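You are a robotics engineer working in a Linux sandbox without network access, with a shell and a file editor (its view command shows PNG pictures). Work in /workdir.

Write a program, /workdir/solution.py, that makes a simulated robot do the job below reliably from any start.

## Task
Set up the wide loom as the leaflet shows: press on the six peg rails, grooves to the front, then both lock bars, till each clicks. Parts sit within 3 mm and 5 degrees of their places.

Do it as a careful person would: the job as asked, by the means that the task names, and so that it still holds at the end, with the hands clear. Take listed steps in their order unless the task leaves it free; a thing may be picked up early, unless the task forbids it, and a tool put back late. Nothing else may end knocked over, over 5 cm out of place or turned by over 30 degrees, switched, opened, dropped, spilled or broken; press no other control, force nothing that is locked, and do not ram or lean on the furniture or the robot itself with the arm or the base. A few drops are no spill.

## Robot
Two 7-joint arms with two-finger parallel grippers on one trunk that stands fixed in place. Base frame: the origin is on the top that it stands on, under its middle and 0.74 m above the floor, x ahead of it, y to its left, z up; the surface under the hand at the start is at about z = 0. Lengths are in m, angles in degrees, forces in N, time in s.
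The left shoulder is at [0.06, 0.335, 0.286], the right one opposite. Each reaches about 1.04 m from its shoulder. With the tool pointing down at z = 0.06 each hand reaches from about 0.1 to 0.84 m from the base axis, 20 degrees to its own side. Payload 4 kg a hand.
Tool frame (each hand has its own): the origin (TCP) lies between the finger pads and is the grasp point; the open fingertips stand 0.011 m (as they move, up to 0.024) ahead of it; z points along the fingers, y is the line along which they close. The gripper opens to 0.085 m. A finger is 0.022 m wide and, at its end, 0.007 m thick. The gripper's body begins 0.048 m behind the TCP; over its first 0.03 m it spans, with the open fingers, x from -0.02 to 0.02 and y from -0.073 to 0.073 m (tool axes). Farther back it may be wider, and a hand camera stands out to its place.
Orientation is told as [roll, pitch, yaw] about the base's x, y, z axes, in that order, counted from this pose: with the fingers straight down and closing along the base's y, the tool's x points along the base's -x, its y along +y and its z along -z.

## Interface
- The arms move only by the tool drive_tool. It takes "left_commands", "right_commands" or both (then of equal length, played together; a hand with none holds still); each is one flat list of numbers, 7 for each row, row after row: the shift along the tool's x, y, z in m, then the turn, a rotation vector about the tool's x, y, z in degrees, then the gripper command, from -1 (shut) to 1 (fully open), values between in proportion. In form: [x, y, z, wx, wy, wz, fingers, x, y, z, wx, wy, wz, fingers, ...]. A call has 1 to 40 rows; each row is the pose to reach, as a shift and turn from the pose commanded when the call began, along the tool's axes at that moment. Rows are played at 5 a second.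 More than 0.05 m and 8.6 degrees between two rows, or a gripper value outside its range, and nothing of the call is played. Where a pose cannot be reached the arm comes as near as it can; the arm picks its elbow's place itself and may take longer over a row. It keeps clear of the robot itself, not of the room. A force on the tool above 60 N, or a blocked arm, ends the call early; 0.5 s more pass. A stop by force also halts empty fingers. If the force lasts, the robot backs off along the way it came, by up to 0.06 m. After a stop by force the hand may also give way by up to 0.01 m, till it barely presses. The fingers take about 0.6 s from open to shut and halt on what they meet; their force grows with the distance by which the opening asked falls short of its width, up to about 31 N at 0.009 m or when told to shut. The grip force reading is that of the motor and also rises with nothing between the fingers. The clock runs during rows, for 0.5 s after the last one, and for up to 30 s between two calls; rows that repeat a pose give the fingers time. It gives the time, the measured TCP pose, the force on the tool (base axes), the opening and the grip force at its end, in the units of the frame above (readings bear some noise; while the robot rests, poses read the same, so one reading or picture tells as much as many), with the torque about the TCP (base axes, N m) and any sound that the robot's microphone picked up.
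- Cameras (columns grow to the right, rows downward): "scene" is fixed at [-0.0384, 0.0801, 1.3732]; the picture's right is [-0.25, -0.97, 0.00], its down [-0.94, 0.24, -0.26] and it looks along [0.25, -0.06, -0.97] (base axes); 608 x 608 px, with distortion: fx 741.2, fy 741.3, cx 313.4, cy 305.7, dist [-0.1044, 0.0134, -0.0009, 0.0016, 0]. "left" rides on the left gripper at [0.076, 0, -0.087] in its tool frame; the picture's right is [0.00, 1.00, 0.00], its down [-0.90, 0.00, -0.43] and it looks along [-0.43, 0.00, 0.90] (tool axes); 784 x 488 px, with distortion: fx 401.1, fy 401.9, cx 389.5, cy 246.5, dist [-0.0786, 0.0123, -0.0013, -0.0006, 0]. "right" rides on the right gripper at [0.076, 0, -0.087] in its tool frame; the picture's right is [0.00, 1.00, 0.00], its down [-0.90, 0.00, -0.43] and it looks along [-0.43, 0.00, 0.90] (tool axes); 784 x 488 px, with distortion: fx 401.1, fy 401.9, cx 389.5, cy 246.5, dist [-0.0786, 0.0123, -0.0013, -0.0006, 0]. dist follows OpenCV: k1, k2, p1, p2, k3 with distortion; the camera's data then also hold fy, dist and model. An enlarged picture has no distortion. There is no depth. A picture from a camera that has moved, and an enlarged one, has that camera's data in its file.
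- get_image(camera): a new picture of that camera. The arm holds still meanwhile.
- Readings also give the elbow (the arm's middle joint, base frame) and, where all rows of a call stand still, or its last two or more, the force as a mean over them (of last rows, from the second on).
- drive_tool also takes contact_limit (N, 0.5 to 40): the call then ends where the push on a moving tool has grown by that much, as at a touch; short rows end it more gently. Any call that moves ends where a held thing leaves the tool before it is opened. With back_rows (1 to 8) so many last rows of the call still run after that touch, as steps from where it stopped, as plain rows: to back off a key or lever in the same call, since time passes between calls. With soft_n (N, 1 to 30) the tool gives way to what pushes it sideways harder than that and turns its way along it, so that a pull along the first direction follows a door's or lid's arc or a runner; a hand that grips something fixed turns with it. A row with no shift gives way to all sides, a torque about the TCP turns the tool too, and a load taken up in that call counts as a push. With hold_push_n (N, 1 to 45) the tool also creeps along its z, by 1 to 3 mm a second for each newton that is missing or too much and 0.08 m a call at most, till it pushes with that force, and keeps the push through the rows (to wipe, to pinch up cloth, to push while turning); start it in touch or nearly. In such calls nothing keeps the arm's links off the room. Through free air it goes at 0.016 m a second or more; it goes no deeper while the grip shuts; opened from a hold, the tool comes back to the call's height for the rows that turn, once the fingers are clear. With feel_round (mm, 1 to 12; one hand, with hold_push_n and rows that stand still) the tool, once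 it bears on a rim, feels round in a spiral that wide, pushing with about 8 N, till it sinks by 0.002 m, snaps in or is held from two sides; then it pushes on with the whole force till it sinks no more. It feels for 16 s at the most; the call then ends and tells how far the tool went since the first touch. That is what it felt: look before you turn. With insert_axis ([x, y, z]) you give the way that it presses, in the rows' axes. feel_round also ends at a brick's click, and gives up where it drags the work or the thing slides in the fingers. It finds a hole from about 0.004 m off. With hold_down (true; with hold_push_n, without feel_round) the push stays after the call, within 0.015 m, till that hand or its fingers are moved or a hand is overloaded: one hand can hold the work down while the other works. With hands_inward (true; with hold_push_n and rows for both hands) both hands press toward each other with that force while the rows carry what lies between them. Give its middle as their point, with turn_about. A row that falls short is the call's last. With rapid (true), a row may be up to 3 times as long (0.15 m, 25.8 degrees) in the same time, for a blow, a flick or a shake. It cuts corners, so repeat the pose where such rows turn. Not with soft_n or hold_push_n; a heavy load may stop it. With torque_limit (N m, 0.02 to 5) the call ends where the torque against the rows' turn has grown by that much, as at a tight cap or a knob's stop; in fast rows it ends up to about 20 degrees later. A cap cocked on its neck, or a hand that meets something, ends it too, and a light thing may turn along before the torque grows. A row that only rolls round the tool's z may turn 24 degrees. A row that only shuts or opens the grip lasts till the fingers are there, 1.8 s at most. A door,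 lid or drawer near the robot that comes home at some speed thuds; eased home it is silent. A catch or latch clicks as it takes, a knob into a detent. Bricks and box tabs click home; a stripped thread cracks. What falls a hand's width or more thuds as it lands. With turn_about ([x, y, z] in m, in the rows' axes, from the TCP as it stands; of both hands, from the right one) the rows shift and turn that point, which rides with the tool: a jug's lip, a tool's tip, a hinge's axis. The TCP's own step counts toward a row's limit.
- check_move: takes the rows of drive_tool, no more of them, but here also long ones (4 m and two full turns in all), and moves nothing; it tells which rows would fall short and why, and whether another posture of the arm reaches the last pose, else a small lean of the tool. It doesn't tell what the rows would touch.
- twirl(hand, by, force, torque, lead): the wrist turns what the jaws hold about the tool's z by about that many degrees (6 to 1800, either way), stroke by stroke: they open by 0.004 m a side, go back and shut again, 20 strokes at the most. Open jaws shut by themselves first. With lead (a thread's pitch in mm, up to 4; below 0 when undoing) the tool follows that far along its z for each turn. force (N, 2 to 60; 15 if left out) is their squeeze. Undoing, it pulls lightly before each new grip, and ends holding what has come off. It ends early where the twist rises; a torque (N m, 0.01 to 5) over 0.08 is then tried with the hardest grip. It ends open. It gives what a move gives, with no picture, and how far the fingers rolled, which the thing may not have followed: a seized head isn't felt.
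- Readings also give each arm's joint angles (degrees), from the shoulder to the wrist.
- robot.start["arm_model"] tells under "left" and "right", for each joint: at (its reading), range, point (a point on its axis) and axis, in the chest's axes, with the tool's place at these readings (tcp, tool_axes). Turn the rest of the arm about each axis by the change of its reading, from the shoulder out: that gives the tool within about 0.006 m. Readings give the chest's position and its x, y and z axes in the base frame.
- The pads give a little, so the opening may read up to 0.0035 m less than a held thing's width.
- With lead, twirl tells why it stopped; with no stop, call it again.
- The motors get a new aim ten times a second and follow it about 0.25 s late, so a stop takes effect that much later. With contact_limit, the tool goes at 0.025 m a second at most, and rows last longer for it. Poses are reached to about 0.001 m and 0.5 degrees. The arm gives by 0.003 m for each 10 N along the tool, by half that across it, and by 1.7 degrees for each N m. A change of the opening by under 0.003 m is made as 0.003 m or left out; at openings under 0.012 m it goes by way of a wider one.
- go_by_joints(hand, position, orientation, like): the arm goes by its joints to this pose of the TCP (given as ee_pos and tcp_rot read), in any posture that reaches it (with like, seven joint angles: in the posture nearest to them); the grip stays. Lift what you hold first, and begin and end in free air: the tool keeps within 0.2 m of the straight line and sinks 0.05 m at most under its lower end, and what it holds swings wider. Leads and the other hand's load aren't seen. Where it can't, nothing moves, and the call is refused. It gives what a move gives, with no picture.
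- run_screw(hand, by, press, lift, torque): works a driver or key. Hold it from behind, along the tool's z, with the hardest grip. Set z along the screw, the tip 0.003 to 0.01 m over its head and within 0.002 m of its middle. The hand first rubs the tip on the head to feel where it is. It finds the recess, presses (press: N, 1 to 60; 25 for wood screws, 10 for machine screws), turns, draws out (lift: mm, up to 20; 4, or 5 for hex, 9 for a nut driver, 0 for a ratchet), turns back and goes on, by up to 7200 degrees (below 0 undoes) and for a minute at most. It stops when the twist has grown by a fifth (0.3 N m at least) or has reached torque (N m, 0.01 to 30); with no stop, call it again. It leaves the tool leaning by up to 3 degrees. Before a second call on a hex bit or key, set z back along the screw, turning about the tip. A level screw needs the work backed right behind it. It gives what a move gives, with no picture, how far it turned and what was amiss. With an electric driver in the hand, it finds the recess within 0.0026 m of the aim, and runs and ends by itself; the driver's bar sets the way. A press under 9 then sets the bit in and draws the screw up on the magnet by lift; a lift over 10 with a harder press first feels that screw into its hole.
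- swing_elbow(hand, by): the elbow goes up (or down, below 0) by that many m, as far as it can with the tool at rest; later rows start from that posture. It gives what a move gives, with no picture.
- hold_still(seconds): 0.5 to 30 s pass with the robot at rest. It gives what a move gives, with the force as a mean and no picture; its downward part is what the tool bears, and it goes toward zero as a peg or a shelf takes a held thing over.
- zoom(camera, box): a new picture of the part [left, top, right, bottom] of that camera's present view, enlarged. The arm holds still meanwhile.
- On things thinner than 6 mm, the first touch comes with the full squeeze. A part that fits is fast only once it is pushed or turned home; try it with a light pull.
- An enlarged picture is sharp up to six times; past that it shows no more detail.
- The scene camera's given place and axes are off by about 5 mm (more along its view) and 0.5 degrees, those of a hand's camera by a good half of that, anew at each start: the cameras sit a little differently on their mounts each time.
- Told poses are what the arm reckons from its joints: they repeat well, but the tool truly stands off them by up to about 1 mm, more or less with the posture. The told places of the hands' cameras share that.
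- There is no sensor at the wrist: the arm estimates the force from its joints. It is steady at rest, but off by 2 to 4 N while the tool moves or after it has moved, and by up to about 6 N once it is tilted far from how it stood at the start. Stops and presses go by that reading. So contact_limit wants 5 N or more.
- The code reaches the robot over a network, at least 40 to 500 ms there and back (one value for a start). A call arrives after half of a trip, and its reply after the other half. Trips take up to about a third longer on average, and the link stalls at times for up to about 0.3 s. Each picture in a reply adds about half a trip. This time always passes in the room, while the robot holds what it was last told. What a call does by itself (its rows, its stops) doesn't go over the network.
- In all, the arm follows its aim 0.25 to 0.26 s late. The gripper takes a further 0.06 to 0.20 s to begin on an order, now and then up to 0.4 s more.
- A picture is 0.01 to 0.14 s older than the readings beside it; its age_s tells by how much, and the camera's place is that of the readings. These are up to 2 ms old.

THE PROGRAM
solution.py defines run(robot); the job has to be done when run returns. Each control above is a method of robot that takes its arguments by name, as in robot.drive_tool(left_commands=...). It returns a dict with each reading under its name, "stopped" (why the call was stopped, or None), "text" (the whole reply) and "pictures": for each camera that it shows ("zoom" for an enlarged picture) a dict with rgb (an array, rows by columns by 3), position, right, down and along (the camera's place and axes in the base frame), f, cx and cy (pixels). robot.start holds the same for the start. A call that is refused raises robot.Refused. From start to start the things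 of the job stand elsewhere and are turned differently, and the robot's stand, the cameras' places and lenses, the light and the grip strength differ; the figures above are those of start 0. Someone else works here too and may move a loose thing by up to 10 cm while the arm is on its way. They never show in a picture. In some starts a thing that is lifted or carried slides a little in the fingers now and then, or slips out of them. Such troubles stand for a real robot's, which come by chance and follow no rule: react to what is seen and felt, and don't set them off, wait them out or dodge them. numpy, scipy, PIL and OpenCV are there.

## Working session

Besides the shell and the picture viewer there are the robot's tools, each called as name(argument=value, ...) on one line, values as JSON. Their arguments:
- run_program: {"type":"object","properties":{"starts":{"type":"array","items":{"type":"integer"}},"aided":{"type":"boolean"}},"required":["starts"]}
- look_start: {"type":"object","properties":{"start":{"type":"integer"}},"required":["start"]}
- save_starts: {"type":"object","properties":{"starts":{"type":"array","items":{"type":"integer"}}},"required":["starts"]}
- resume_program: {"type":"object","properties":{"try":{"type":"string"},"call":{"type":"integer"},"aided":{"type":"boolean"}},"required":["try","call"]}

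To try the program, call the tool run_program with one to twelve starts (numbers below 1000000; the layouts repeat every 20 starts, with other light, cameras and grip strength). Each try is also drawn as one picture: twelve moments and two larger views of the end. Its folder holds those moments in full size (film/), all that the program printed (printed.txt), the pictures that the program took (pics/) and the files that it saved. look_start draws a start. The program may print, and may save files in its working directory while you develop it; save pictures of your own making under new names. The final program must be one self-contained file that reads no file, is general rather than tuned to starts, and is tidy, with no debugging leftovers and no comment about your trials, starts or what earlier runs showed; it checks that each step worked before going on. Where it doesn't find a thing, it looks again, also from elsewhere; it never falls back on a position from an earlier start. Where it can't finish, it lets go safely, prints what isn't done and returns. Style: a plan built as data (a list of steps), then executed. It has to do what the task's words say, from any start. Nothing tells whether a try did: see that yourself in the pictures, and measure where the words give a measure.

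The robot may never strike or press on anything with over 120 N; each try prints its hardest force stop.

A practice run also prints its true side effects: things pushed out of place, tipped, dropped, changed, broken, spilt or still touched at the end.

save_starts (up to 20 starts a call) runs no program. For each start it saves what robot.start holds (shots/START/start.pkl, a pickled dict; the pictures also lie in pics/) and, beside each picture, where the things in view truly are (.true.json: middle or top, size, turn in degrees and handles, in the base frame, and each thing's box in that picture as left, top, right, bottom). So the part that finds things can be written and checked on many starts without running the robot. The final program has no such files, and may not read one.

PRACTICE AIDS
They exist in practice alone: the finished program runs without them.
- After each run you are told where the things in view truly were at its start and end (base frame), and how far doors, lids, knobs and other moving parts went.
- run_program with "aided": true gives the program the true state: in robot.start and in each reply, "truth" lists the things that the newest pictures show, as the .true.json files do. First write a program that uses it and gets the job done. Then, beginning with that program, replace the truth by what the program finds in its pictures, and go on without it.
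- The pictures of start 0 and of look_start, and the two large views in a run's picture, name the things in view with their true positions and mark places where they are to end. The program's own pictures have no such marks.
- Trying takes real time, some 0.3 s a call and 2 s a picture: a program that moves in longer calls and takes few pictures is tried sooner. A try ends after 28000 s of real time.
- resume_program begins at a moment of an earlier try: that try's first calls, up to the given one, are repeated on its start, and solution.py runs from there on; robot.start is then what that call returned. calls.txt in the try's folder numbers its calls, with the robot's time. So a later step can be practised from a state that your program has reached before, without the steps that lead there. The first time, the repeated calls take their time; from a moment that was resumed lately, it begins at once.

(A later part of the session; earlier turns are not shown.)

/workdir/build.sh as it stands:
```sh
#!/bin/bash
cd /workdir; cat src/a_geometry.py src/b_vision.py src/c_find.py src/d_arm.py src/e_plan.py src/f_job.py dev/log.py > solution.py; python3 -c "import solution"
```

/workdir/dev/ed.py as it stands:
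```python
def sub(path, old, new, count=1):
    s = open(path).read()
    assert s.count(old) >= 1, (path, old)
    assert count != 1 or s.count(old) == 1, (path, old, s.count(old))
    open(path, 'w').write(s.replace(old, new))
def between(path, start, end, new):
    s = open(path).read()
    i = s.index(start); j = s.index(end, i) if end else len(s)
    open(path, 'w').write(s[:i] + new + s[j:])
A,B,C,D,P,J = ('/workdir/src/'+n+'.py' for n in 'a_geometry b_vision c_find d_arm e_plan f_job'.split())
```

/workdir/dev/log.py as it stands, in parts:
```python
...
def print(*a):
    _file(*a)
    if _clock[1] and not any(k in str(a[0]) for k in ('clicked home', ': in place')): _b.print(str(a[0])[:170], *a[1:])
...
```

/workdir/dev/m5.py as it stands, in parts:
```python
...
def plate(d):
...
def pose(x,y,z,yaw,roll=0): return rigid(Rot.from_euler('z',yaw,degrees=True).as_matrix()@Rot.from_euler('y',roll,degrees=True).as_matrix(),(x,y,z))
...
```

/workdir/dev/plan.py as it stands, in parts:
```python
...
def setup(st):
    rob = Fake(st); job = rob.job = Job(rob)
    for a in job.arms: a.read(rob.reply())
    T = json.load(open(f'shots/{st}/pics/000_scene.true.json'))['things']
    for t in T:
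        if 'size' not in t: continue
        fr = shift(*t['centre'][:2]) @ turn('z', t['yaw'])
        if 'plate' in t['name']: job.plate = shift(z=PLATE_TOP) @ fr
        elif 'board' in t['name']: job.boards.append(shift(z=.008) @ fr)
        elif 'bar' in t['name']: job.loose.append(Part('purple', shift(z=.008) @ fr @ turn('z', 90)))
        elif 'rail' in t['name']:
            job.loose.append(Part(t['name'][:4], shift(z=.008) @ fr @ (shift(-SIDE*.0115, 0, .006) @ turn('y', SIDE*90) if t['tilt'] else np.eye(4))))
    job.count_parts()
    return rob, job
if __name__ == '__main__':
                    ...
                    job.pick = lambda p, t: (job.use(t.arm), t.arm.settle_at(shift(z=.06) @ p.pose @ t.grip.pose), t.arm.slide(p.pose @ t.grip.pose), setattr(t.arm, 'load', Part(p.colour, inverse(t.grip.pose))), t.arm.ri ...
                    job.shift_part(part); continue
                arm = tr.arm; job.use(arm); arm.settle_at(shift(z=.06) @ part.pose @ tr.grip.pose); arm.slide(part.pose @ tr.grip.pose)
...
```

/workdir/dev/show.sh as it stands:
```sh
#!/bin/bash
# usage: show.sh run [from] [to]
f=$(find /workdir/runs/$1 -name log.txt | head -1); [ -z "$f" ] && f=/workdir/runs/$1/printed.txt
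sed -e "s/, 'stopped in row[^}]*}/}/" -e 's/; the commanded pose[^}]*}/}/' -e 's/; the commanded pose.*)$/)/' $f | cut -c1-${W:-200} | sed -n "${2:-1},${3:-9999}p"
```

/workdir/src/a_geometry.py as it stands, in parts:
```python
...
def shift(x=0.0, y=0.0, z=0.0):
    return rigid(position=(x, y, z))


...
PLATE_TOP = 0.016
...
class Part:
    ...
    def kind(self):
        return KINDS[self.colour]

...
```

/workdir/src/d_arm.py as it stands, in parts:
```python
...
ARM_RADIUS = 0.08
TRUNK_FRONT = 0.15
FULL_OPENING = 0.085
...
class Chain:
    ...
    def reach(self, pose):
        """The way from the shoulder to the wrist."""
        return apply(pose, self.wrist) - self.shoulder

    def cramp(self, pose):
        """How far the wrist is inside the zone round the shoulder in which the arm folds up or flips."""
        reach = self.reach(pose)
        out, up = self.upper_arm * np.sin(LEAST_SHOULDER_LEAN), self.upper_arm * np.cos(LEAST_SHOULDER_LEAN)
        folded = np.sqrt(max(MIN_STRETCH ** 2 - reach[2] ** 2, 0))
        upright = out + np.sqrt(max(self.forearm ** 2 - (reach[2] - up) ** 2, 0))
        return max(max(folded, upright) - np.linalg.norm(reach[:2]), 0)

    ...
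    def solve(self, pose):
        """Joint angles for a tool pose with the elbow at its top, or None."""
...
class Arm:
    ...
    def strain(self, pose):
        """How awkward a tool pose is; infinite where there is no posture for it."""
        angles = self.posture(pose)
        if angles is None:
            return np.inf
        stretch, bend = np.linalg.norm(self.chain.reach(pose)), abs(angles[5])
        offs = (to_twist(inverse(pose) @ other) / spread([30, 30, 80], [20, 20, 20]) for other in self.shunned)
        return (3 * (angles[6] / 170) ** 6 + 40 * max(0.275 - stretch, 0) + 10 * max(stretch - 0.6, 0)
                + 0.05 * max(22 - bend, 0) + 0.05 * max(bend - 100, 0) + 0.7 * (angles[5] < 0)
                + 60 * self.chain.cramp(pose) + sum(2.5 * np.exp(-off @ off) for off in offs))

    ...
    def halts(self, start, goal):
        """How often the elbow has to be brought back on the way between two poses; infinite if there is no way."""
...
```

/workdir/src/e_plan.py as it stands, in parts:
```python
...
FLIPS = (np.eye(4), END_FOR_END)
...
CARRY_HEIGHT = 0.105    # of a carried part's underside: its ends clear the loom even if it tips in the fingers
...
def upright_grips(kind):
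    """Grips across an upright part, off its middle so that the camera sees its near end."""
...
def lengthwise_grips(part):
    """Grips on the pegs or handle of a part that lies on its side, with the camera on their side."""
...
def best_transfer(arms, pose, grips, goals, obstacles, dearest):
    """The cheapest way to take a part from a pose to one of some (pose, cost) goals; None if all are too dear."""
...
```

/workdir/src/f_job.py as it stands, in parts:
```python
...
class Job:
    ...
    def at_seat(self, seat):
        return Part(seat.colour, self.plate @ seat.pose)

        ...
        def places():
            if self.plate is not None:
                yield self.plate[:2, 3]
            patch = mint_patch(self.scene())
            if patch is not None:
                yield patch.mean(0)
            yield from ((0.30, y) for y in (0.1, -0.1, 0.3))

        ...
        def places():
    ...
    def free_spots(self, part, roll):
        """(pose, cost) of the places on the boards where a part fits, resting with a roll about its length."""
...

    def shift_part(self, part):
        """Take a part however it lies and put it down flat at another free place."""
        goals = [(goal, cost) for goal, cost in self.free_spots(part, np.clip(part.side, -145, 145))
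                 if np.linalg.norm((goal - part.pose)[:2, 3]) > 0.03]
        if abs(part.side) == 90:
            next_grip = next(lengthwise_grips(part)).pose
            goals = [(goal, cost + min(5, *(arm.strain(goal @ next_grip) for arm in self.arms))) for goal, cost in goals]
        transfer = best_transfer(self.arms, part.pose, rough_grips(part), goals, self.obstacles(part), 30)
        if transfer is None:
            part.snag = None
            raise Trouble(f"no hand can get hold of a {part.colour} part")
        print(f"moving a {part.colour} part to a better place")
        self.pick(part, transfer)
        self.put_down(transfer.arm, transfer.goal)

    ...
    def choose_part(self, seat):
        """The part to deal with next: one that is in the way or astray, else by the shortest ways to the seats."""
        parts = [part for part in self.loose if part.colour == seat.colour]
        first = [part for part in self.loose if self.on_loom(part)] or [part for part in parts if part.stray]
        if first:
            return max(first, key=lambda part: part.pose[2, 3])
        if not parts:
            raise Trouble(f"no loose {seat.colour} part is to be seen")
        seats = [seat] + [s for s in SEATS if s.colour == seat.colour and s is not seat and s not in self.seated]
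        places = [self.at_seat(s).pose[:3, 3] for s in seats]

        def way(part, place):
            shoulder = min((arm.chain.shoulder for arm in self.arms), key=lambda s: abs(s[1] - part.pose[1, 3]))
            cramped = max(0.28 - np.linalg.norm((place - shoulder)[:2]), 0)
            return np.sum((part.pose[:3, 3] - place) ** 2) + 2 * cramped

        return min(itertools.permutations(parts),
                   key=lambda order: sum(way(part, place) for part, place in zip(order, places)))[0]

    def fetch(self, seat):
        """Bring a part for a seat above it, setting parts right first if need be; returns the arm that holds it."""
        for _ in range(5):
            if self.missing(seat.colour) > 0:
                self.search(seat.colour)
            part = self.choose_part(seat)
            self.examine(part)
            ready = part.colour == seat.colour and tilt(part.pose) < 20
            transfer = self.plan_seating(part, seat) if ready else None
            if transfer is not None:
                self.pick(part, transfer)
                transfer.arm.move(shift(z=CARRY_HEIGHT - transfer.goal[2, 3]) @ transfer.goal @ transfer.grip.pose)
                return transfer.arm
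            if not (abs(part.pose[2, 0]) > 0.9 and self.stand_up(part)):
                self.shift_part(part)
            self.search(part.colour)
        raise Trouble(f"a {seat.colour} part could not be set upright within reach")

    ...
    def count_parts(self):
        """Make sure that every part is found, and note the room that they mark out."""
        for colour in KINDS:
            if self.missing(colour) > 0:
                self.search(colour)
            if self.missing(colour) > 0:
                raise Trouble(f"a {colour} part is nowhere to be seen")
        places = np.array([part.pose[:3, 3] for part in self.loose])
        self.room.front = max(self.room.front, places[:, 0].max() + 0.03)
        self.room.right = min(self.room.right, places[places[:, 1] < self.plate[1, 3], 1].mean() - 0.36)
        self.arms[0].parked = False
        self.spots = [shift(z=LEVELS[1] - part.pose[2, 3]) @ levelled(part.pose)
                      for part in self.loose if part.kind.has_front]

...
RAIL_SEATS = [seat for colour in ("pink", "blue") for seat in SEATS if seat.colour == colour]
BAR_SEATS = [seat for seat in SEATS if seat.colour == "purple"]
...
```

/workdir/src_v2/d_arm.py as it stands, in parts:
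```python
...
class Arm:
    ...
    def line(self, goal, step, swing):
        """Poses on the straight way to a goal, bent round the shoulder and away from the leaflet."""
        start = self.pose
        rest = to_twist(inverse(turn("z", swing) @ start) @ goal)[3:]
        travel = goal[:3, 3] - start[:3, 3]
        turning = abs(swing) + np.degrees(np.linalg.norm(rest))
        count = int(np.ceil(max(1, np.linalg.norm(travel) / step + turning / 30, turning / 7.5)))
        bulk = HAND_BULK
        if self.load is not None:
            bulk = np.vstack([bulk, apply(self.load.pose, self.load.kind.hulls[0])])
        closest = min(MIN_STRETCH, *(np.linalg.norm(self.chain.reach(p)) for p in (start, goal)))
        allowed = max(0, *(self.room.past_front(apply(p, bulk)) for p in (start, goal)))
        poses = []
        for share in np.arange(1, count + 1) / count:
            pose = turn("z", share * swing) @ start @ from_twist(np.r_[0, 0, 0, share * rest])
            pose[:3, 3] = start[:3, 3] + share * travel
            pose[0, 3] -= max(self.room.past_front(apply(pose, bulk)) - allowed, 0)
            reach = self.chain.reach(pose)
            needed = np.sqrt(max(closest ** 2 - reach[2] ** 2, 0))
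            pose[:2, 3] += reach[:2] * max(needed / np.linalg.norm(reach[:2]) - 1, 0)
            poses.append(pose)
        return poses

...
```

```bash
cd /workdir && cat > dev/t9.py <<'EOF'
import plan
from plan import *
import builtins; print=builtins.print
def A(q): return 'None' if q is None else str(q.round().astype(int).tolist())
st, idx = int(sys.argv[1]), int(sys.argv[2])
plan.SIDE = 1
rob, job = setup(st)
print('plate', F(job.plate), job.room)
for p in job.loose: print(p.colour, F(p.pose))
for i, seat in enumerate(RAIL_SEATS + BAR_SEATS):
    part = job.choose_part(seat)
    if i == idx: break
    job.loose.remove(part); job.seated.append(seat)
print(seat.name, F(job.plate @ seat.pose), F(part.pose))
L = shift(z=CARRY_HEIGHT - PLATE_TOP)
for grip in upright_grips(part.kind):
    if grip.cost > 1.3 or grip.opening < grip.width + .01: continue
    for flip in FLIPS[:1 if part.kind.has_front else 2]:
        s = part.pose @ grip.pose; g = job.plate @ seat.pose @ flip @ grip.pose
        for arm in job.arms:
            if arm.chain.solve(s) is None: continue
            print(arm.name, '%.1f' % grip.cost, F(grip.pose), A(arm.chain.solve(s)), '%.1f' % arm.strain(s), A(arm.chain.solve(g)), '%.1f' % arm.strain(g), arm.halts(L@s, L@g))
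EOF
cd dev && export PYTHONPATH=/workdir:/workdir/dev && cd .. && python3 dev/t9.py 6 1 | cut -c1-200; python3 dev/t9.py 10 6 | cut -c1-200 | head -60
```

```text
Traceback (most recent call last):
  File "/workdir/dev/t9.py", line 1, in <module>
    import plan
  File "/workdir/dev/plan.py", line 2, in <module>
    from dbg import *
  File "/workdir/dev/dbg.py", line 2, in <module>
    import os; exec("from %s import *; from %s import _f as F"%((os.environ.get("SOL","solution"),)*2))
               ~~~~^^^^^^^^^^^^^^^^^^^^^^^^^^^^^^^^^^^^^^^^^^^^^^^^^^^^^^^^^^^^^^^^^^^^^^^^^^^^^^^^^^^^
  File "<string>", line 1, in <module>
  File "/workdir/solution.py", line 11, in <module>
    import cv2
ModuleNotFoundError: No module named 'cv2'
Traceback (most recent call last):
  File "/workdir/dev/t9.py", line 1, in <module>
    import plan
  File "/workdir/dev/plan.py", line 2, in <module>
    from dbg import *
  File "/workdir/dev/dbg.py", line 2, in <module>
    import os; exec("from %s import *; from %s import _f as F"%((os.environ.get("SOL","solution"),)*2))
               ~~~~^^^^^^^^^^^^^^^^^^^^^^^^^^^^^^^^^^^^^^^^^^^^^^^^^^^^^^^^^^^^^^^^^^^^^^^^^^^^^^^^^^^^
  File "<string>", line 1, in <module>
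  File "/workdir/solution.py", line 11, in <module>
    import cv2
ModuleNotFoundError: No module named 'cv2'
```

```bash
cd /workdir && echo $PYTHONPATH; python3 dev/t9.py 6 1 | cut -c1-200; python3 dev/t9.py 10 6 | cut -c1-200 | head -60
```

```text
plate <297.0 219.0 16.0|y-2.0 p0.0 r0.0> Room(front=np.float64(0.489), right=-0.48, clicks=0, lost_at=None)
pink <304.0 400.0 8.0|y-83.0 p0.0 r0.0>
blue <289.0 529.0 8.0|y-83.0 p0.0 r0.0>
pink <327.0 -23.0 8.0|y-85.0 p0.0 r0.0>
blue <296.0 464.0 8.0|y-83.0 p0.0 r0.0>
pink <322.0 41.0 8.0|y-85.0 p0.0 r0.0>
blue <332.0 -88.0 8.0|y-85.0 p0.0 r0.0>
purple <428.0 480.0 8.0|y7.0 p0.0 r0.0>
purple <459.0 -13.0 8.0|y5.0 p0.0 r0.0>
pink rail in lane 3 <282.0 219.5 16.0|y-2.0 p0.0 r0.0> <304.0 400.0 8.0|y-83.0 p0.0 r0.0>
left 0.4 <0.0 -15.1 26.5|y90.0 p0.0 r-173.0> [-16, 30, 0, 138, 3, 19, -175] inf None inf inf
left 0.8 <0.0 -12.2 27.2|y90.0 p0.0 r-166.0> [-15, 33, 0, 131, 4, 30, -176] inf None inf inf
left 1.2 <0.0 -9.8 27.6|y90.0 p0.0 r-160.0> [-14, 36, 0, 125, 4, 38, -177] inf None inf inf
left 0.0 <0.0 18.0 25.3|y-90.0 p0.0 r180.0> [-16, 30, 0, 139, 0, 11, 9] 0.5 None inf 0
left 1.0 <0.0 32.0 25.3|y-90.0 p0.0 r180.0> [-15, 30, 0, 136, 0, 13, 8] 0.4 None inf 0
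left 0.4 <0.0 20.9 26.5|y-90.0 p0.0 r173.0> [-15, 32, 0, 132, 2, 23, 5] 0.0 None inf 0
left 0.8 <0.0 23.8 27.2|y-90.0 p0.0 r166.0> [-14, 35, 0, 124, 3, 34, 4] 0.0 None inf 0
left 1.2 <0.0 26.2 27.6|y-90.0 p0.0 r160.0> [-13, 38, 0, 118, 3, 43, 4] 0.0 None inf 0
plate <213.0 77.0 16.0|y-84.0 p0.0 r0.0> Room(front=0.45, right=np.float64(-0.5805), clicks=0, lost_at=None)
pink <270.0 270.0 8.0|y-83.0 p0.0 r0.0>
blue <254.0 399.0 8.0|y-83.0 p0.0 r0.0>
pink <269.0 -220.0 8.0|y-91.0 p0.0 r0.0>
blue <262.0 335.0 8.0|y-83.0 p0.0 r0.0>
pink <270.0 -155.0 8.0|y-91.0 p0.0 r0.0>
blue <269.0 -285.0 8.0|y-91.0 p0.0 r0.0>
purple <394.0 351.0 8.0|y7.0 p0.0 r0.0>
purple <402.0 -222.0 8.0|y-1.0 p0.0 r0.0>
front lock bar <130.5 68.3 20.0|y6.0 p0.0 r0.0> <402.0 -222.0 8.0|y-1.0 p0.0 r0.0>
right 1.0 <0.0 -22.0 36.8|y90.0 p0.0 r180.0> [14, 32, 0, 124, 0, 24, -105] 0.2 [79, 33, 0, 118, 0, 30, -163] inf inf
left 1.0 <0.0 -22.0 36.8|y90.0 p0.0 r180.0> [59, 64, 0, 49, 0, 68, 32] inf [75, 26, 0, 134, 0, 20, 9] inf inf
right 1.0 <0.0 -22.0 36.8|y90.0 p0.0 r180.0> [14, 32, 0, 124, 0, 24, -105] 0.2 [81, 36, 0, 109, 0, 34, 15] inf inf
left 1.0 <0.0 -22.0 36.8|y90.0 p0.0 r180.0> [59, 64, 0, 49, 0, 68, 32] inf [74, 24, 0, 142, 0, 15, -170] inf inf
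right 1.0 <0.0 -14.1 38.0|y90.0 p0.0 r-173.0> [21, 33, 0, 121, 14, 29, -124] 0.5 [81, 36, 0, 109, 3, 41, -167] inf inf
left 1.0 <0.0 -14.1 38.0|y90.0 p0.0 r-173.0> [57, 58, 0, 62, -5, 55, 37] inf [74, 24, 0, 142, -10, 7, 20] inf inf
right 1.0 <0.0 -14.1 38.0|y90.0 p0.0 r-173.0> [21, 33, 0, 121, 14, 29, -124] 0.5 [79, 33, 0, 118, -5, 23, 22] inf inf
left 1.0 <0.0 -14.1 38.0|y90.0 p0.0 r-173.0> [57, 58, 0, 62, -5, 55, 37] inf [75, 27, 0, 134, 2, 26, -174] inf inf
right 0.8 <0.0 -11.2 38.7|y90.0 p0.0 r-166.0> [26, 35, 0, 118, 22, 35, -136] 0.8 [82, 40, 0, 102, 4, 52, -169] inf inf
left 0.8 <0.0 -11.2 38.7|y90.0 p0.0 r-166.0> [55, 54, 0, 71, -12, 43, 44] inf None inf inf
right 0.8 <0.0 -11.2 38.7|y90.0 p0.0 r-166.0> [26, 35, 0, 118, 22, 35, -136] 0.8 [77, 31, 0, 125, -23, 12, 42] inf inf
left 0.8 <0.0 -11.2 38.7|y90.0 p0.0 r-166.0> [55, 54, 0, 71, -12, 43, 44] inf [76, 30, 0, 127, 3, 37, -175] inf inf
right 1.2 <0.0 -8.8 39.1|y90.0 p0.0 r-160.0> [31, 38, 0, 115, 26, 41, -144] 1.1 [83, 44, 0, 95, 5, 60, -170] inf inf
left 1.2 <0.0 -8.8 39.1|y90.0 p0.0 r-160.0> [53, 52, 0, 79, -22, 35, 54] inf None inf inf
right 1.2 <0.0 -8.8 39.1|y90.0 p0.0 r-160.0> [31, 38, 0, 115, 26, 41, -144] 1.1 [75, 31, 0, 131, -94, 7, 114] inf inf
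left 1.2 <0.0 -8.8 39.1|y90.0 p0.0 r-160.0> [53, 52, 0, 79, -22, 35, 54] inf [77, 34, 0, 121, 3, 45, -176] inf inf
right 1.0 <0.0 22.0 36.8|y-90.0 p0.0 r180.0> [21, 33, 0, 121, 0, 26, 68] 0.0 [81, 36, 0, 109, 0, 34, 15] inf inf
left 1.0 <0.0 22.0 36.8|y-90.0 p0.0 r180.0> [57, 58, 0, 61, 0, 61, -146] 1.6 [74, 24, 0, 142, 0, 15, -170] inf inf
right 1.0 <0.0 22.0 36.8|y-90.0 p0.0 r180.0> [21, 33, 0, 121, 0, 26, 68] 0.0 [79, 33, 0, 118, 0, 30, -163] inf inf
left 1.0 <0.0 22.0 36.8|y-90.0 p0.0 r180.0> [57, 58, 0, 61, 0, 61, -146] 1.6 [75, 26, 0, 134, 0, 20, 9] inf inf
right 1.0 <0.0 14.1 38.0|y-90.0 p0.0 r-173.0> [14, 32, 0, 124, -18, 23, 92] 0.1 [79, 33, 0, 118, -5, 23, 22] inf inf
left 1.0 <0.0 14.1 38.0|y-90.0 p0.0 r-173.0> [59, 64, 0, 48, 4, 74, -149] 2.1 [75, 27, 0, 134, 2, 26, -174] inf inf
right 1.0 <0.0 14.1 38.0|y-90.0 p0.0 r-173.0> [14, 32, 0, 124, -18, 23, 92] 0.1 [81, 36, 0, 109, 3, 41, -167] inf inf
left 1.0 <0.0 14.1 38.0|y-90.0 p0.0 r-173.0> [59, 64, 0, 48, 4, 74, -149] 2.1 [74, 24, 0, 142, -10, 7, 20] inf inf
right 0.8 <0.0 11.2 38.7|y-90.0 p-0.0 r-166.0> [7, 33, 0, 126, -36, 24, 116] 0.3 [77, 31, 0, 125, -23, 12, 42] inf inf
left 0.8 <0.0 11.2 38.7|y-90.0 p-0.0 r-166.0> [61, 71, 0, 32, 7, 88, -151] inf [76, 30, 0, 127, 3, 37, -175] inf inf
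right 0.8 <0.0 11.2 38.7|y-90.0 p-0.0 r-166.0> [7, 33, 0, 126, -36, 24, 116] 0.3 [82, 40, 0, 102, 4, 52, -169] inf inf
left 0.8 <0.0 11.2 38.7|y-90.0 p-0.0 r-166.0> [61, 71, 0, 32, 7, 88, -151] inf None inf inf
right 1.2 <0.0 8.8 39.1|y-90.0 p-0.0 r-160.0> [2, 34, 0, 127, -49, 27, 133] 0.7 [75, 31, 0, 131, -94, 7, 114] inf inf
right 1.2 <0.0 8.8 39.1|y-90.0 p-0.0 r-160.0> [2, 34, 0, 127, -49, 27, 133] 0.7 [83, 44, 0, 95, 5, 60, -170] inf inf
```

```bash
cd /workdir && W=170 dev/show.sh 013_start10 | grep -n -E "pick|clicked|REPLY|fell|Trouble" | tail -40; ls runs/013_start10 runs/013_start10/film
```

```text
36:  108#49 pick right [m1.00 q0.07 n302] <0.1 -0.4 0.0|y0.0 p0.0 r0.0> <0.0 18.0 25.3|y-90.0 p0.0 r180.0> 0.012 0 0.4466
52:pink rail in lane 1: clicked home
57:  164#79 pick left [m1.00 q0.04 n303] <-0.0 -0.2 -0.0|y0.0 p0.0 r0.0> <0.0 20.9 26.5|y-90.0 p0.0 r173.0> 0.012 0.42 0.6935
68:pink rail in lane 3: clicked home
72:  207#103 pick right [m1.00 q0.07 n295] <0.3 -0.2 -0.0|y-0.0 p0.0 r0.0> <0.0 20.9 26.5|y-90.0 p0.0 r173.0> 0.012 0.42 0.6021
85:pink rail in lane 5: clicked home
94:  258#133 pick left [m0.95 q0.18 n296] <0.1 -0.7 -0.0|y0.0 p0.0 r0.0> <0.0 23.8 27.2|y-90.0 p0.0 r166.0> 0.012 0.84 0.9947
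106:blue rail in lane 2: clicked home
110:  298#156 pick left [m0.95 q0.19 n297] <0.2 -0.6 -0.0|y0.0 p0.0 r0.0> <0.0 23.8 27.2|y-90.0 p0.0 r166.0> 0.012 0.84 0.9949
114:  315#165 REPLY left {'stopped': "stopped in row 12 (left hand): the force on the tool changed by as much as was asked} [0.2715, 0.4075, 0.0452] [-31.3, 32.3, -18.4, 133.
120:  330#176 pick left [m0.97 q0.13 n294] <0.0 -0.5 -0.0|y0.0 p0.0 r0.0> <0.0 23.8 27.2|y-90.0 p0.0 r166.0> 0.012 0.84 0.9952
133:blue rail in lane 4: clicked home
137:  379#202 pick right [m1.00 q0.06 n296] <0.2 -0.1 -0.0|y0.0 p0.0 r0.0> <0.0 20.9 26.5|y-90.0 p0.0 r173.0> 0.012 0.42 0.658
149:blue rail in lane 6: clicked home
153:  422#225 pick right [m1.00 q0.10 n338] <0.1 -0.0 -0.1|y0.0 p0.1 r-0.0> <0.0 22.0 36.8|y-90.0 p0.0 r180.0> 0.01 1.008 1.195
170:front lock bar: clicked home
174:  475#253 pick left [m0.95 q0.22 n339] <-0.3 -0.5 -0.0|y0.0 p-0.0 r-0.0> <0.0 -22.0 36.8|y90.0 p0.0 r180.0> 0.01 1.008 1.183
188:back lock bar: clicked home
runs/013_start10:
calls.txt
film
film.png
log.txt
pics
printed.txt
solution.py

runs/013_start10/film:
00_0s.png
01_25s.png
02_53s.png
03_81s.png
04_103s.png
05_134s.png
06_173s.png
07_216s.png
08_273s.png
09_337s.png
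10_418s.png
11_519s.png
```

View /workdir/shots/10/pics/000_scene.png

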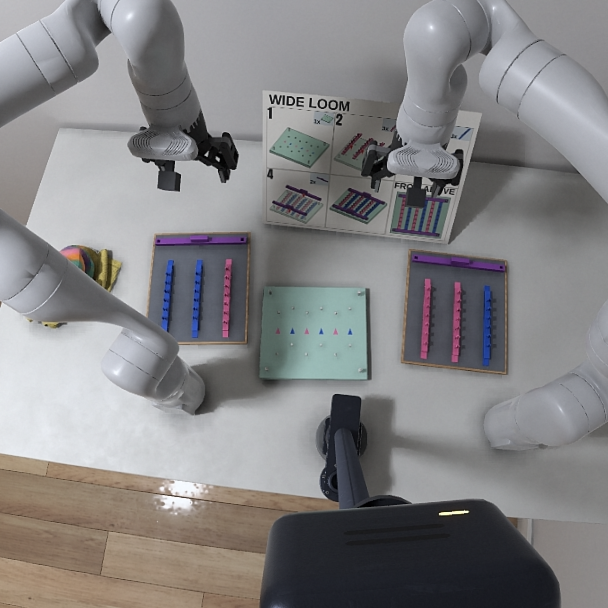

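```bash
cd /workdir && cat > /tmp/e.py <<'EOF'
import sys; sys.path.insert(0,'dev')
from ed import *
sub(D, "TRUNK_FRONT = 0.15", "TRUNK_FRONT = 0.10")
sub(D, """        stretch, bend = np.linalg.norm(self.chain.reach(pose)), abs(angles[5])
""", """        reach = self.chain.reach(pose)
        stretch, ahead, bend = np.linalg.norm(reach), (self.chain.shoulder + reach)[0] - TRUNK_FRONT, abs(angles[5])
""")
sub(D, """                + 60 * self.chain.cramp(pose) + sum(""", """                + 60 * self.chain.cramp(pose) + 30 * max(0.04 - ahead, 0) + sum(""")
between(J, "        def way(part, place):", "        return min(itertools.permutations", '''        def way(part, place):
            shoulders = [arm.chain.shoulder for arm in self.arms
                         if np.linalg.norm((part.pose[:3, 3] - arm.chain.shoulder)[:2]) < 0.6]
            cramped = min((max(0.28 - np.linalg.norm((place - shoulder)[:2]), 0) for shoulder in shoulders), default=0)
            return np.sum((part.pose[:3, 3] - place) ** 2) + 2 * cramped

''')
between(J, "    def shift_part(self, part):", "        transfer = best_transfer(self.arms, part.pose, rough_grips", '''    def next_grips(self, part, seat):
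        """(arm, grip in the part's frame, cost) for the step that follows once a part lies flat."""
        if abs(part.side) == 90:
            return [(arm, next(lengthwise_grips(part)).pose, 0.0) for arm in self.arms]
        if part.side == 0 and part.colour == seat.colour:
            grips = [grip for grip in upright_grips(part.kind) if grip.cost < 0.9 + part.kind.has_front * 0.0]
            options = [(arm, grip.pose, grip.cost + arm.strain(self.at_seat(seat).pose @ grip.pose))
                       for arm in self.arms for grip in grips]
            return [option for option in options if np.isfinite(option[2])]
        return []

    def shift_part(self, part, seat):
        """Take a part however it lies and put it down flat at a free place that suits the next step."""
        onward = self.next_grips(part, seat)
        goals = [(goal, cost + min([5] + [more + arm.strain(goal @ grip) for arm, grip, more in onward]))
                 for goal, cost in self.free_spots(part, np.clip(part.side, -145, 145))
                 if np.linalg.norm((goal - part.pose)[:2, 3]) > 0.03]
''')
sub(J, "grip.cost < 0.9 + part.kind.has_front * 0.0]", "grip.cost < 1.1 and grip.opening > grip.width + 0.01]")
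sub(J, "self.shift_part(part)\n", "self.shift_part(part, seat)\n")
sub(J, "        self.room.right = min(self.room.right, places[places[:, 1] < self.plate[1, 3], 1].mean() - 0.36)\n",
 "        self.room.right = min(self.room.right, np.sort(places[:, 1])[:len(places) // 2].mean() - 0.36)\n")
sub('dev/plan.py', "    job.count_parts()\n", "    job.missing = lambda c: 0\n    job.count_parts()\n")
sub('dev/plan.py', "job.shift_part(part); continue", "job.shift_part(part, seat); continue")
sub('dev/plan.py', "            part = job.choose_part(seat)\n", "            if not any(p.colour == seat.colour for p in job.loose): out.append('-'); job.seated.append(seat); continue\n            part = job.choose_part(seat)\n")
EOF
python3 /tmp/e.py && ./build.sh && (python3 dev/plan.py 6 10 12 13 14 1 > /tmp/p1.txt 2>&1 & python3 dev/plan.py 15 16 17 18 19 > /tmp/p2.txt 2>&1; wait; cut -c1-420 /tmp/p1.txt /tmp/p2.txt)
```

```text
6 right -0.48 ey -0.35 joints 4/0 short 0 t2 r0.2 r0.3 l1.1 r0.4 l1.2 l0.7 l1.3 l1.5
10 right -0.58 ey -0.45 joints 8/0 short 0 t2 r0.6 r0.8 l0.5 l1.0 l1.0 r1.0 r1.4 l1.4
12 right -0.59 ey -0.46 joints 7/0 short 0 t2 UP(r 2.3 <337.2 288.5 14.0|y91.0 p0.0 r90.0>-><317.1 293.9 11.0|y91.0 p0.0 r30.0> q[27, 60, -40, 118, 20, -34, 34]) r1.3 r0.3 r0.4 l0.8 UP(r 2.4 <340.0 -244.5 14.0|y-85.0 p0.0 r90.0>-><307.6 337.3 11.0|y96.0 p0.0 r30.0> q[56, 52, 2, 109, 52, -48, -18]) l1.1 - r1.4 l1.4
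12 right -0.59 ey -0.46 joints 8/0 short 0 t2 UP(l 4.3 <336.8 311.5 14.0|y91.0 p0.0 r-90.0>-><333.4 -126.3 11.0|y93.0 p0.0 r-30.0> q[-10, 68, -53, 127, 28, -22, 50]) l1.7 l0.3 r0.6 l0.8 UP(r 2.3 <342.0 -267.5 14.0|y-85.0 p-0.0 r-90.0>-><307.6 337.3 11.0|y-84.0 p0.0 r-30.0> q[20, 68, -49, 99, 39, -12, 26]) l0.8 - r1.4 l1.4
13 right -0.59 ey -0.46 joints 6/0 short 0 t2 UP(l 1.0 <269.6 -152.5 14.0|y-93.0 p0.0 r90.0>-><269.3 -158.3 11.0|y-93.0 p0.0 r30.0> q[21, 57, -30, 141, 33, -53, 33]) l0.5 l0.6 r0.5 r0.6 r0.8 l1.3 r1.4 l1.4
13 right -0.60 ey -0.47 joints 7/0 short 0 t2 UP(l 2.4 <268.4 -175.5 14.0|y-93.0 p0.0 r-90.0>-><269.3 -158.3 11.0|y87.0 p0.0 r-30.0> q[57, 52, 19, 142, 49, -79, 0]) l0.3 l0.6 r0.5 r0.6 r0.8 l1.3 r1.4 l1.4
14 right -0.61 ey -0.48 joints 7/0 short 0 t2 r0.3 l0.5 l0.6 l1.0 r1.0 r0.7 r1.2 l1.5
1 right -0.62 ey -0.49 joints 5/0 short 0 t2 r0.3 l0.5 l0.8 l1.0 l1.0 r0.9 l1.5 r1.4
15 right -0.48 ey -0.36 joints 8/1 short 0 t2 l0.6 l0.7 l2.3 r1.1 l1.7 l2.0 l1.2 r1.3
16 right -0.48 ey -0.35 joints 4/0 short 0 t2 r1.3 l0.8 l0.6 l0.5 l0.6 r2.1 l1.5 l1.3
17 right -0.65 ey -0.52 joints 8/0 short 0 t2 r1.5 l0.8 l0.4 r1.9 r0.7 l0.8 l1.2 r1.5
18 right -0.52 ey -0.39 joints 3/0 short 0 t2 l0.6 l0.3 r0.4 l0.8 l0.6 r0.6 l1.6 r1.4
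19 right -0.52 ey -0.39 joints 4/0 short 0 t2 l0.6 UP(r 2.2 <306.4 -94.9 14.0|y-61.0 p0.0 r90.0>-><311.8 256.3 11.0|y88.0 p0.0 r30.0> q[63, 50, 12, 127, 38, -62, -11]) r0.9 r0.3 l0.8 l0.6 r0.6 l1.5 r1.4
19 right -0.53 ey -0.40 joints 3/0 short 0 t2 l0.6 UP(r 2.1 <317.6 -115.1 14.0|y-61.0 p0.0 r-90.0>-><311.8 256.3 11.0|y-92.0 p0.0 r-30.0> q[16, 61, -42, 116, 29, -29, 31]) l0.8 r0.5 l0.8 l0.6 r0.6 l1.5 r1.4
```

run_program(starts=[2,6,12,4])

```text
start 2: the program ran to its end; ended at 620 s after 347 calls; force stops 0; side effects: none; picture: runs/015_start2/film.png
truly, at the start (base frame, m): wide loom plate middle [0.292, -0.021, 0.017], turned -82.0 degrees; pink peg rail middle [0.318, 0.175, 0.019], turned -87.0 degrees; blue peg rail middle [0.311, 0.305, 0.019], turned -87.0 degrees; pink peg rail middle [0.319, -0.284, 0.019], turned -89.0 degrees; blue peg rail middle [0.315, 0.24, 0.019], turned -87.0 degrees; pink peg rail middle [0.317, -0.219, 0.019], turned -89.0 degrees; blue peg rail middle [0.307, -0.341, 0.014], turned 91.0 degrees; purple lock bar middle [0.448, 0.247, 0.021], turned -87.0 degrees; purple lock bar middle [0.452, -0.281, 0.021], turned -89.0 degrees; right rail board middle [0.347, -0.283, 0.004], turned -89.0 degrees; wide loom leaflet middle [0.61, 0.009, 0.133], turned -93.0 degrees; left rail board middle [0.343, 0.242, 0.004], turned -87.0 degrees
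truly, at the end (base frame, m): wide loom plate middle [0.292, -0.021, 0.017], turned -82.0 degrees; pink peg rail middle [0.283, 0.053, 0.027], turned -82.0 degrees; blue peg rail middle [0.286, 0.024, 0.027], turned -83.0 degrees; pink peg rail middle [0.298, -0.065, 0.027], turned -82.0 degrees; blue peg rail middle [0.294, -0.036, 0.027], turned -82.0 degrees; pink peg rail middle [0.29, -0.006, 0.027], turned -82.0 degrees; blue peg rail middle [0.302, -0.095, 0.027], turned -82.0 degrees; purple lock bar middle [0.375, -0.01, 0.033], turned -82.0 degrees; purple lock bar middle [0.21, -0.032, 0.033], turned -82.0 degrees; yellow tie-dyed t-shirt middle [0.306, 0.521, 0.034], its own corners (two of the hem, then the upper outer ends) [[0.385, 0.529, 0.002], [0.314, 0.518, 0.001], [0.257, 0.619, 0.001], [0.36, 0.445, 0.001]], the middle of its top edge [0.218, 0.545, 0.008], 20% lying open; right rail board middle [0.347, -0.283, 0.004], turned -89.0 degrees
standing up a blue part
standing up a blue part
press on the blue rail in lane 6: the blue part slipped out of the fingers
moving a blue part to a better place
The loom is set up.
cpu 30.5 elbow [-0.519, 0.412]

start 6: the program ran to its end; ended at 594 s after 272 calls; force stops 0; side effects: none; picture: runs/015_start6/film.png
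truly, at the start (base frame, m): wide loom plate middle [0.297, 0.219, 0.017], turned -2.0 degrees; pink peg rail middle [0.304, 0.4, 0.019], turned -83.0 degrees; blue peg rail middle [0.289, 0.529, 0.019], turned -83.0 degrees; pink peg rail middle [0.327, -0.023, 0.019], turned -85.0 degrees; blue peg rail middle [0.296, 0.464, 0.019], turned -83.0 degrees; pink peg rail middle [0.322, 0.041, 0.019], turned -85.0 degrees; blue peg rail middle [0.332, -0.088, 0.019], turned -85.0 degrees; purple lock bar middle [0.428, 0.48, 0.021], turned -83.0 degrees; purple lock bar middle [0.459, -0.013, 0.021], turned -85.0 degrees; right rail board middle [0.355, -0.021, 0.004], turned -85.0 degrees; yellow tie-dyed t-shirt middle [0.306, 0.771, 0.034], its own corners (two of the hem, then the upper outer ends) [[0.386, 0.779, 0.002], [0.314, 0.768, 0.001], [0.257, 0.869, 0.001], [0.361, 0.695, 0.001]], the middle of its top edge [0.218, 0.795, 0.008], 20% lying open; left rail board middle [0.324, 0.468, 0.004], turned -83.0 degrees; wide loom leaflet middle [0.62, 0.225, 0.133], turned -90.0 degrees
truly, at the end (base frame, m): wide loom plate middle [0.298, 0.22, 0.017], turned -2.0 degrees; pink peg rail middle [0.342, 0.218, 0.027], turned -2.0 degrees; blue peg rail middle [0.312, 0.219, 0.027], turned -2.0 degrees; pink peg rail middle [0.283, 0.22, 0.027], turned -2.0 degrees; blue peg rail middle [0.372, 0.218, 0.027], turned -2.0 degrees; pink peg rail middle [0.223, 0.222, 0.027], turned -2.0 degrees; blue peg rail middle [0.253, 0.221, 0.027], turned -2.0 degrees; purple lock bar middle [0.3, 0.303, 0.033], turned 178.0 degrees; purple lock bar middle [0.295, 0.137, 0.033], turned -2.0 degrees; yellow tie-dyed t-shirt middle [0.306, 0.771, 0.034], its own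 corners (two of the hem, then the upper outer ends) [[0.386, 0.779, 0.002], [0.314, 0.768, 0.001], [0.257, 0.869, 0.001], [0.361, 0.695, 0.001]], the middle of its top edge [0.218, 0.795, 0.008], 20% lying open; left rail board middle [0.324, 0.468, 0.004], turned -83.0 degrees; right rail board middle [0.355, -0.021, 0.004], turned -85.0 degrees
The loom is set up.
cpu 17.8 elbow [-0.343, 0.5019]

start 12: the program ran to its end; ended at 668 s after 361 calls; force stops 0; side effects: none; picture: runs/015_start12/film.png
truly, at the start (base frame, m): wide loom plate middle [0.305, 0.073, 0.017], turned -84.0 degrees; pink peg rail middle [0.337, 0.3, 0.014], turned 91.0 degrees; pink peg rail middle [0.339, -0.221, 0.019], turned -87.0 degrees; blue peg rail middle [0.307, 0.343, 0.019], turned -84.0 degrees; pink peg rail middle [0.335, -0.156, 0.019], turned -87.0 degrees; blue peg rail middle [0.341, -0.256, 0.014], turned -85.0 degrees; purple lock bar middle [0.439, 0.357, 0.021], turned -84.0 degrees; purple lock bar middle [0.472, -0.213, 0.021], turned -87.0 degrees; right rail board middle [0.367, -0.219, 0.004], turned -87.0 degrees; left rail board middle [0.335, 0.346, 0.004], turned -84.0 degrees; wide loom leaflet middle [0.62, 0.075, 0.133], turned -90.0 degrees; yellow tie-dyed t-shirt middle [0.306, 0.621, 0.034], its own corners (two of the hem, then the upper outer ends) [[0.385, 0.629, 0.002], [0.314, 0.618, 0.001], [0.257, 0.719, 0.001], [0.36, 0.545, 0.001]], the middle of its top edge [0.218, 0.645, 0.008], 20% lying open
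truly, at the end (base frame, m): wide loom plate middle [0.305, 0.073, 0.017], turned -84.0 degrees; pink peg rail middle [0.297, 0.148, 0.027], turned -84.0 degrees; blue peg rail middle [0.3, 0.118, 0.027], turned -84.0 degrees; pink peg rail middle [0.31, 0.029, 0.027], turned -84.0 degrees; blue peg rail middle [0.307, 0.058, 0.027], turned -84.0 degrees; pink peg rail middle [0.304, 0.088, 0.027], turned -83.0 degrees; blue peg rail middle [0.314, -0.001, 0.027], turned -83.0 degrees; purple lock bar middle [0.388, 0.082, 0.033], turned -84.0 degrees; purple lock bar middle [0.223, 0.064, 0.033], turned -84.0 degrees; yellow tie-dyed t-shirt middle [0.306, 0.621, 0.034], its own corners (two of the hem, then the upper outer ends) [[0.385, 0.629, 0.002], [0.314, 0.618, 0.001], [0.257, 0.719, 0.001], [0.36, 0.545, 0.001]], the middle of its top edge [0.218, 0.645, 0.008], 20% lying open; right rail board middle [0.367, -0.219, 0.004], turned -87.0 degrees; left rail board middle [0.335, 0.346, 0.004], turned -84.0 degrees
standing up a pink part
press on the pink rail in lane 5: the fingers met something on the way down
moving a pink part to a better place
press on the pink rail in lane 5: a pink part is not under the hand as expected
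press on the pink rail in lane 5: a pink part is no longer where it was
standing up a blue part
The loom is set up.
cpu 29.3 elbow [-0.389, 0.44]

start 4: the program ran to its end; ended at 673 s after 344 calls; force stops 0; side effects: none; picture: runs/015_start4/film.png
truly, at the start (base frame, m): wide loom plate middle [0.24, 0.076, 0.017], turned -101.0 degrees; pink peg rail middle [0.257, 0.275, 0.019], turned -89.0 degrees; blue peg rail middle [0.254, 0.405, 0.019], turned -89.0 degrees; pink peg rail middle [0.275, -0.225, 0.019], turned -93.0 degrees; blue peg rail middle [0.262, 0.327, 0.014], turned -102.0 degrees; pink peg rail middle [0.265, -0.156, 0.014], turned 88.0 degrees; blue peg rail middle [0.272, -0.29, 0.019], turned -93.0 degrees; purple lock bar middle [0.388, 0.343, 0.021], turned -89.0 degrees; purple lock bar middle [0.408, -0.231, 0.021], turned -93.0 degrees; wide loom leaflet middle [0.565, 0.064, 0.133], turned -89.0 degrees; left rail board middle [0.283, 0.341, 0.004], turned -89.0 degrees; right rail board middle [0.303, -0.226, 0.004], turned -93.0 degrees
truly, at the end (base frame, m): wide loom plate middle [0.241, 0.076, 0.017], turned -101.0 degrees; pink peg rail middle [0.255, 0.15, 0.027], turned -101.0 degrees; blue peg rail middle [0.249, 0.12, 0.027], turned -101.0 degrees; pink peg rail middle [0.232, 0.032, 0.027], turned -101.0 degrees; blue peg rail middle [0.238, 0.061, 0.027], turned -101.0 degrees; pink peg rail middle [0.243, 0.091, 0.027], turned -101.0 degrees; blue peg rail middle [0.226, 0.003, 0.027], turned -101.0 degrees; purple lock bar middle [0.322, 0.061, 0.033], turned 79.0 degrees; purple lock bar middle [0.159, 0.092, 0.033], turned -101.0 degrees; yellow tie-dyed t-shirt middle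 [0.256, 0.621, 0.034], its own corners (two of the hem, then the upper outer ends) [[0.335, 0.629, 0.002], [0.264, 0.618, 0.001], [0.207, 0.719, 0.001], [0.31, 0.545, 0.001]], the middle of its top edge [0.168, 0.645, 0.008], 20% lying open; right rail board middle [0.303, -0.226, 0.004], turned -93.0 degrees; left rail board middle [0.283, 0.341, 0.004], turned -89.0 degrees
standing up a pink part
standing up a blue part
The loom is set up.
cpu 29.9 elbow [-0.4041, 0.445]
```

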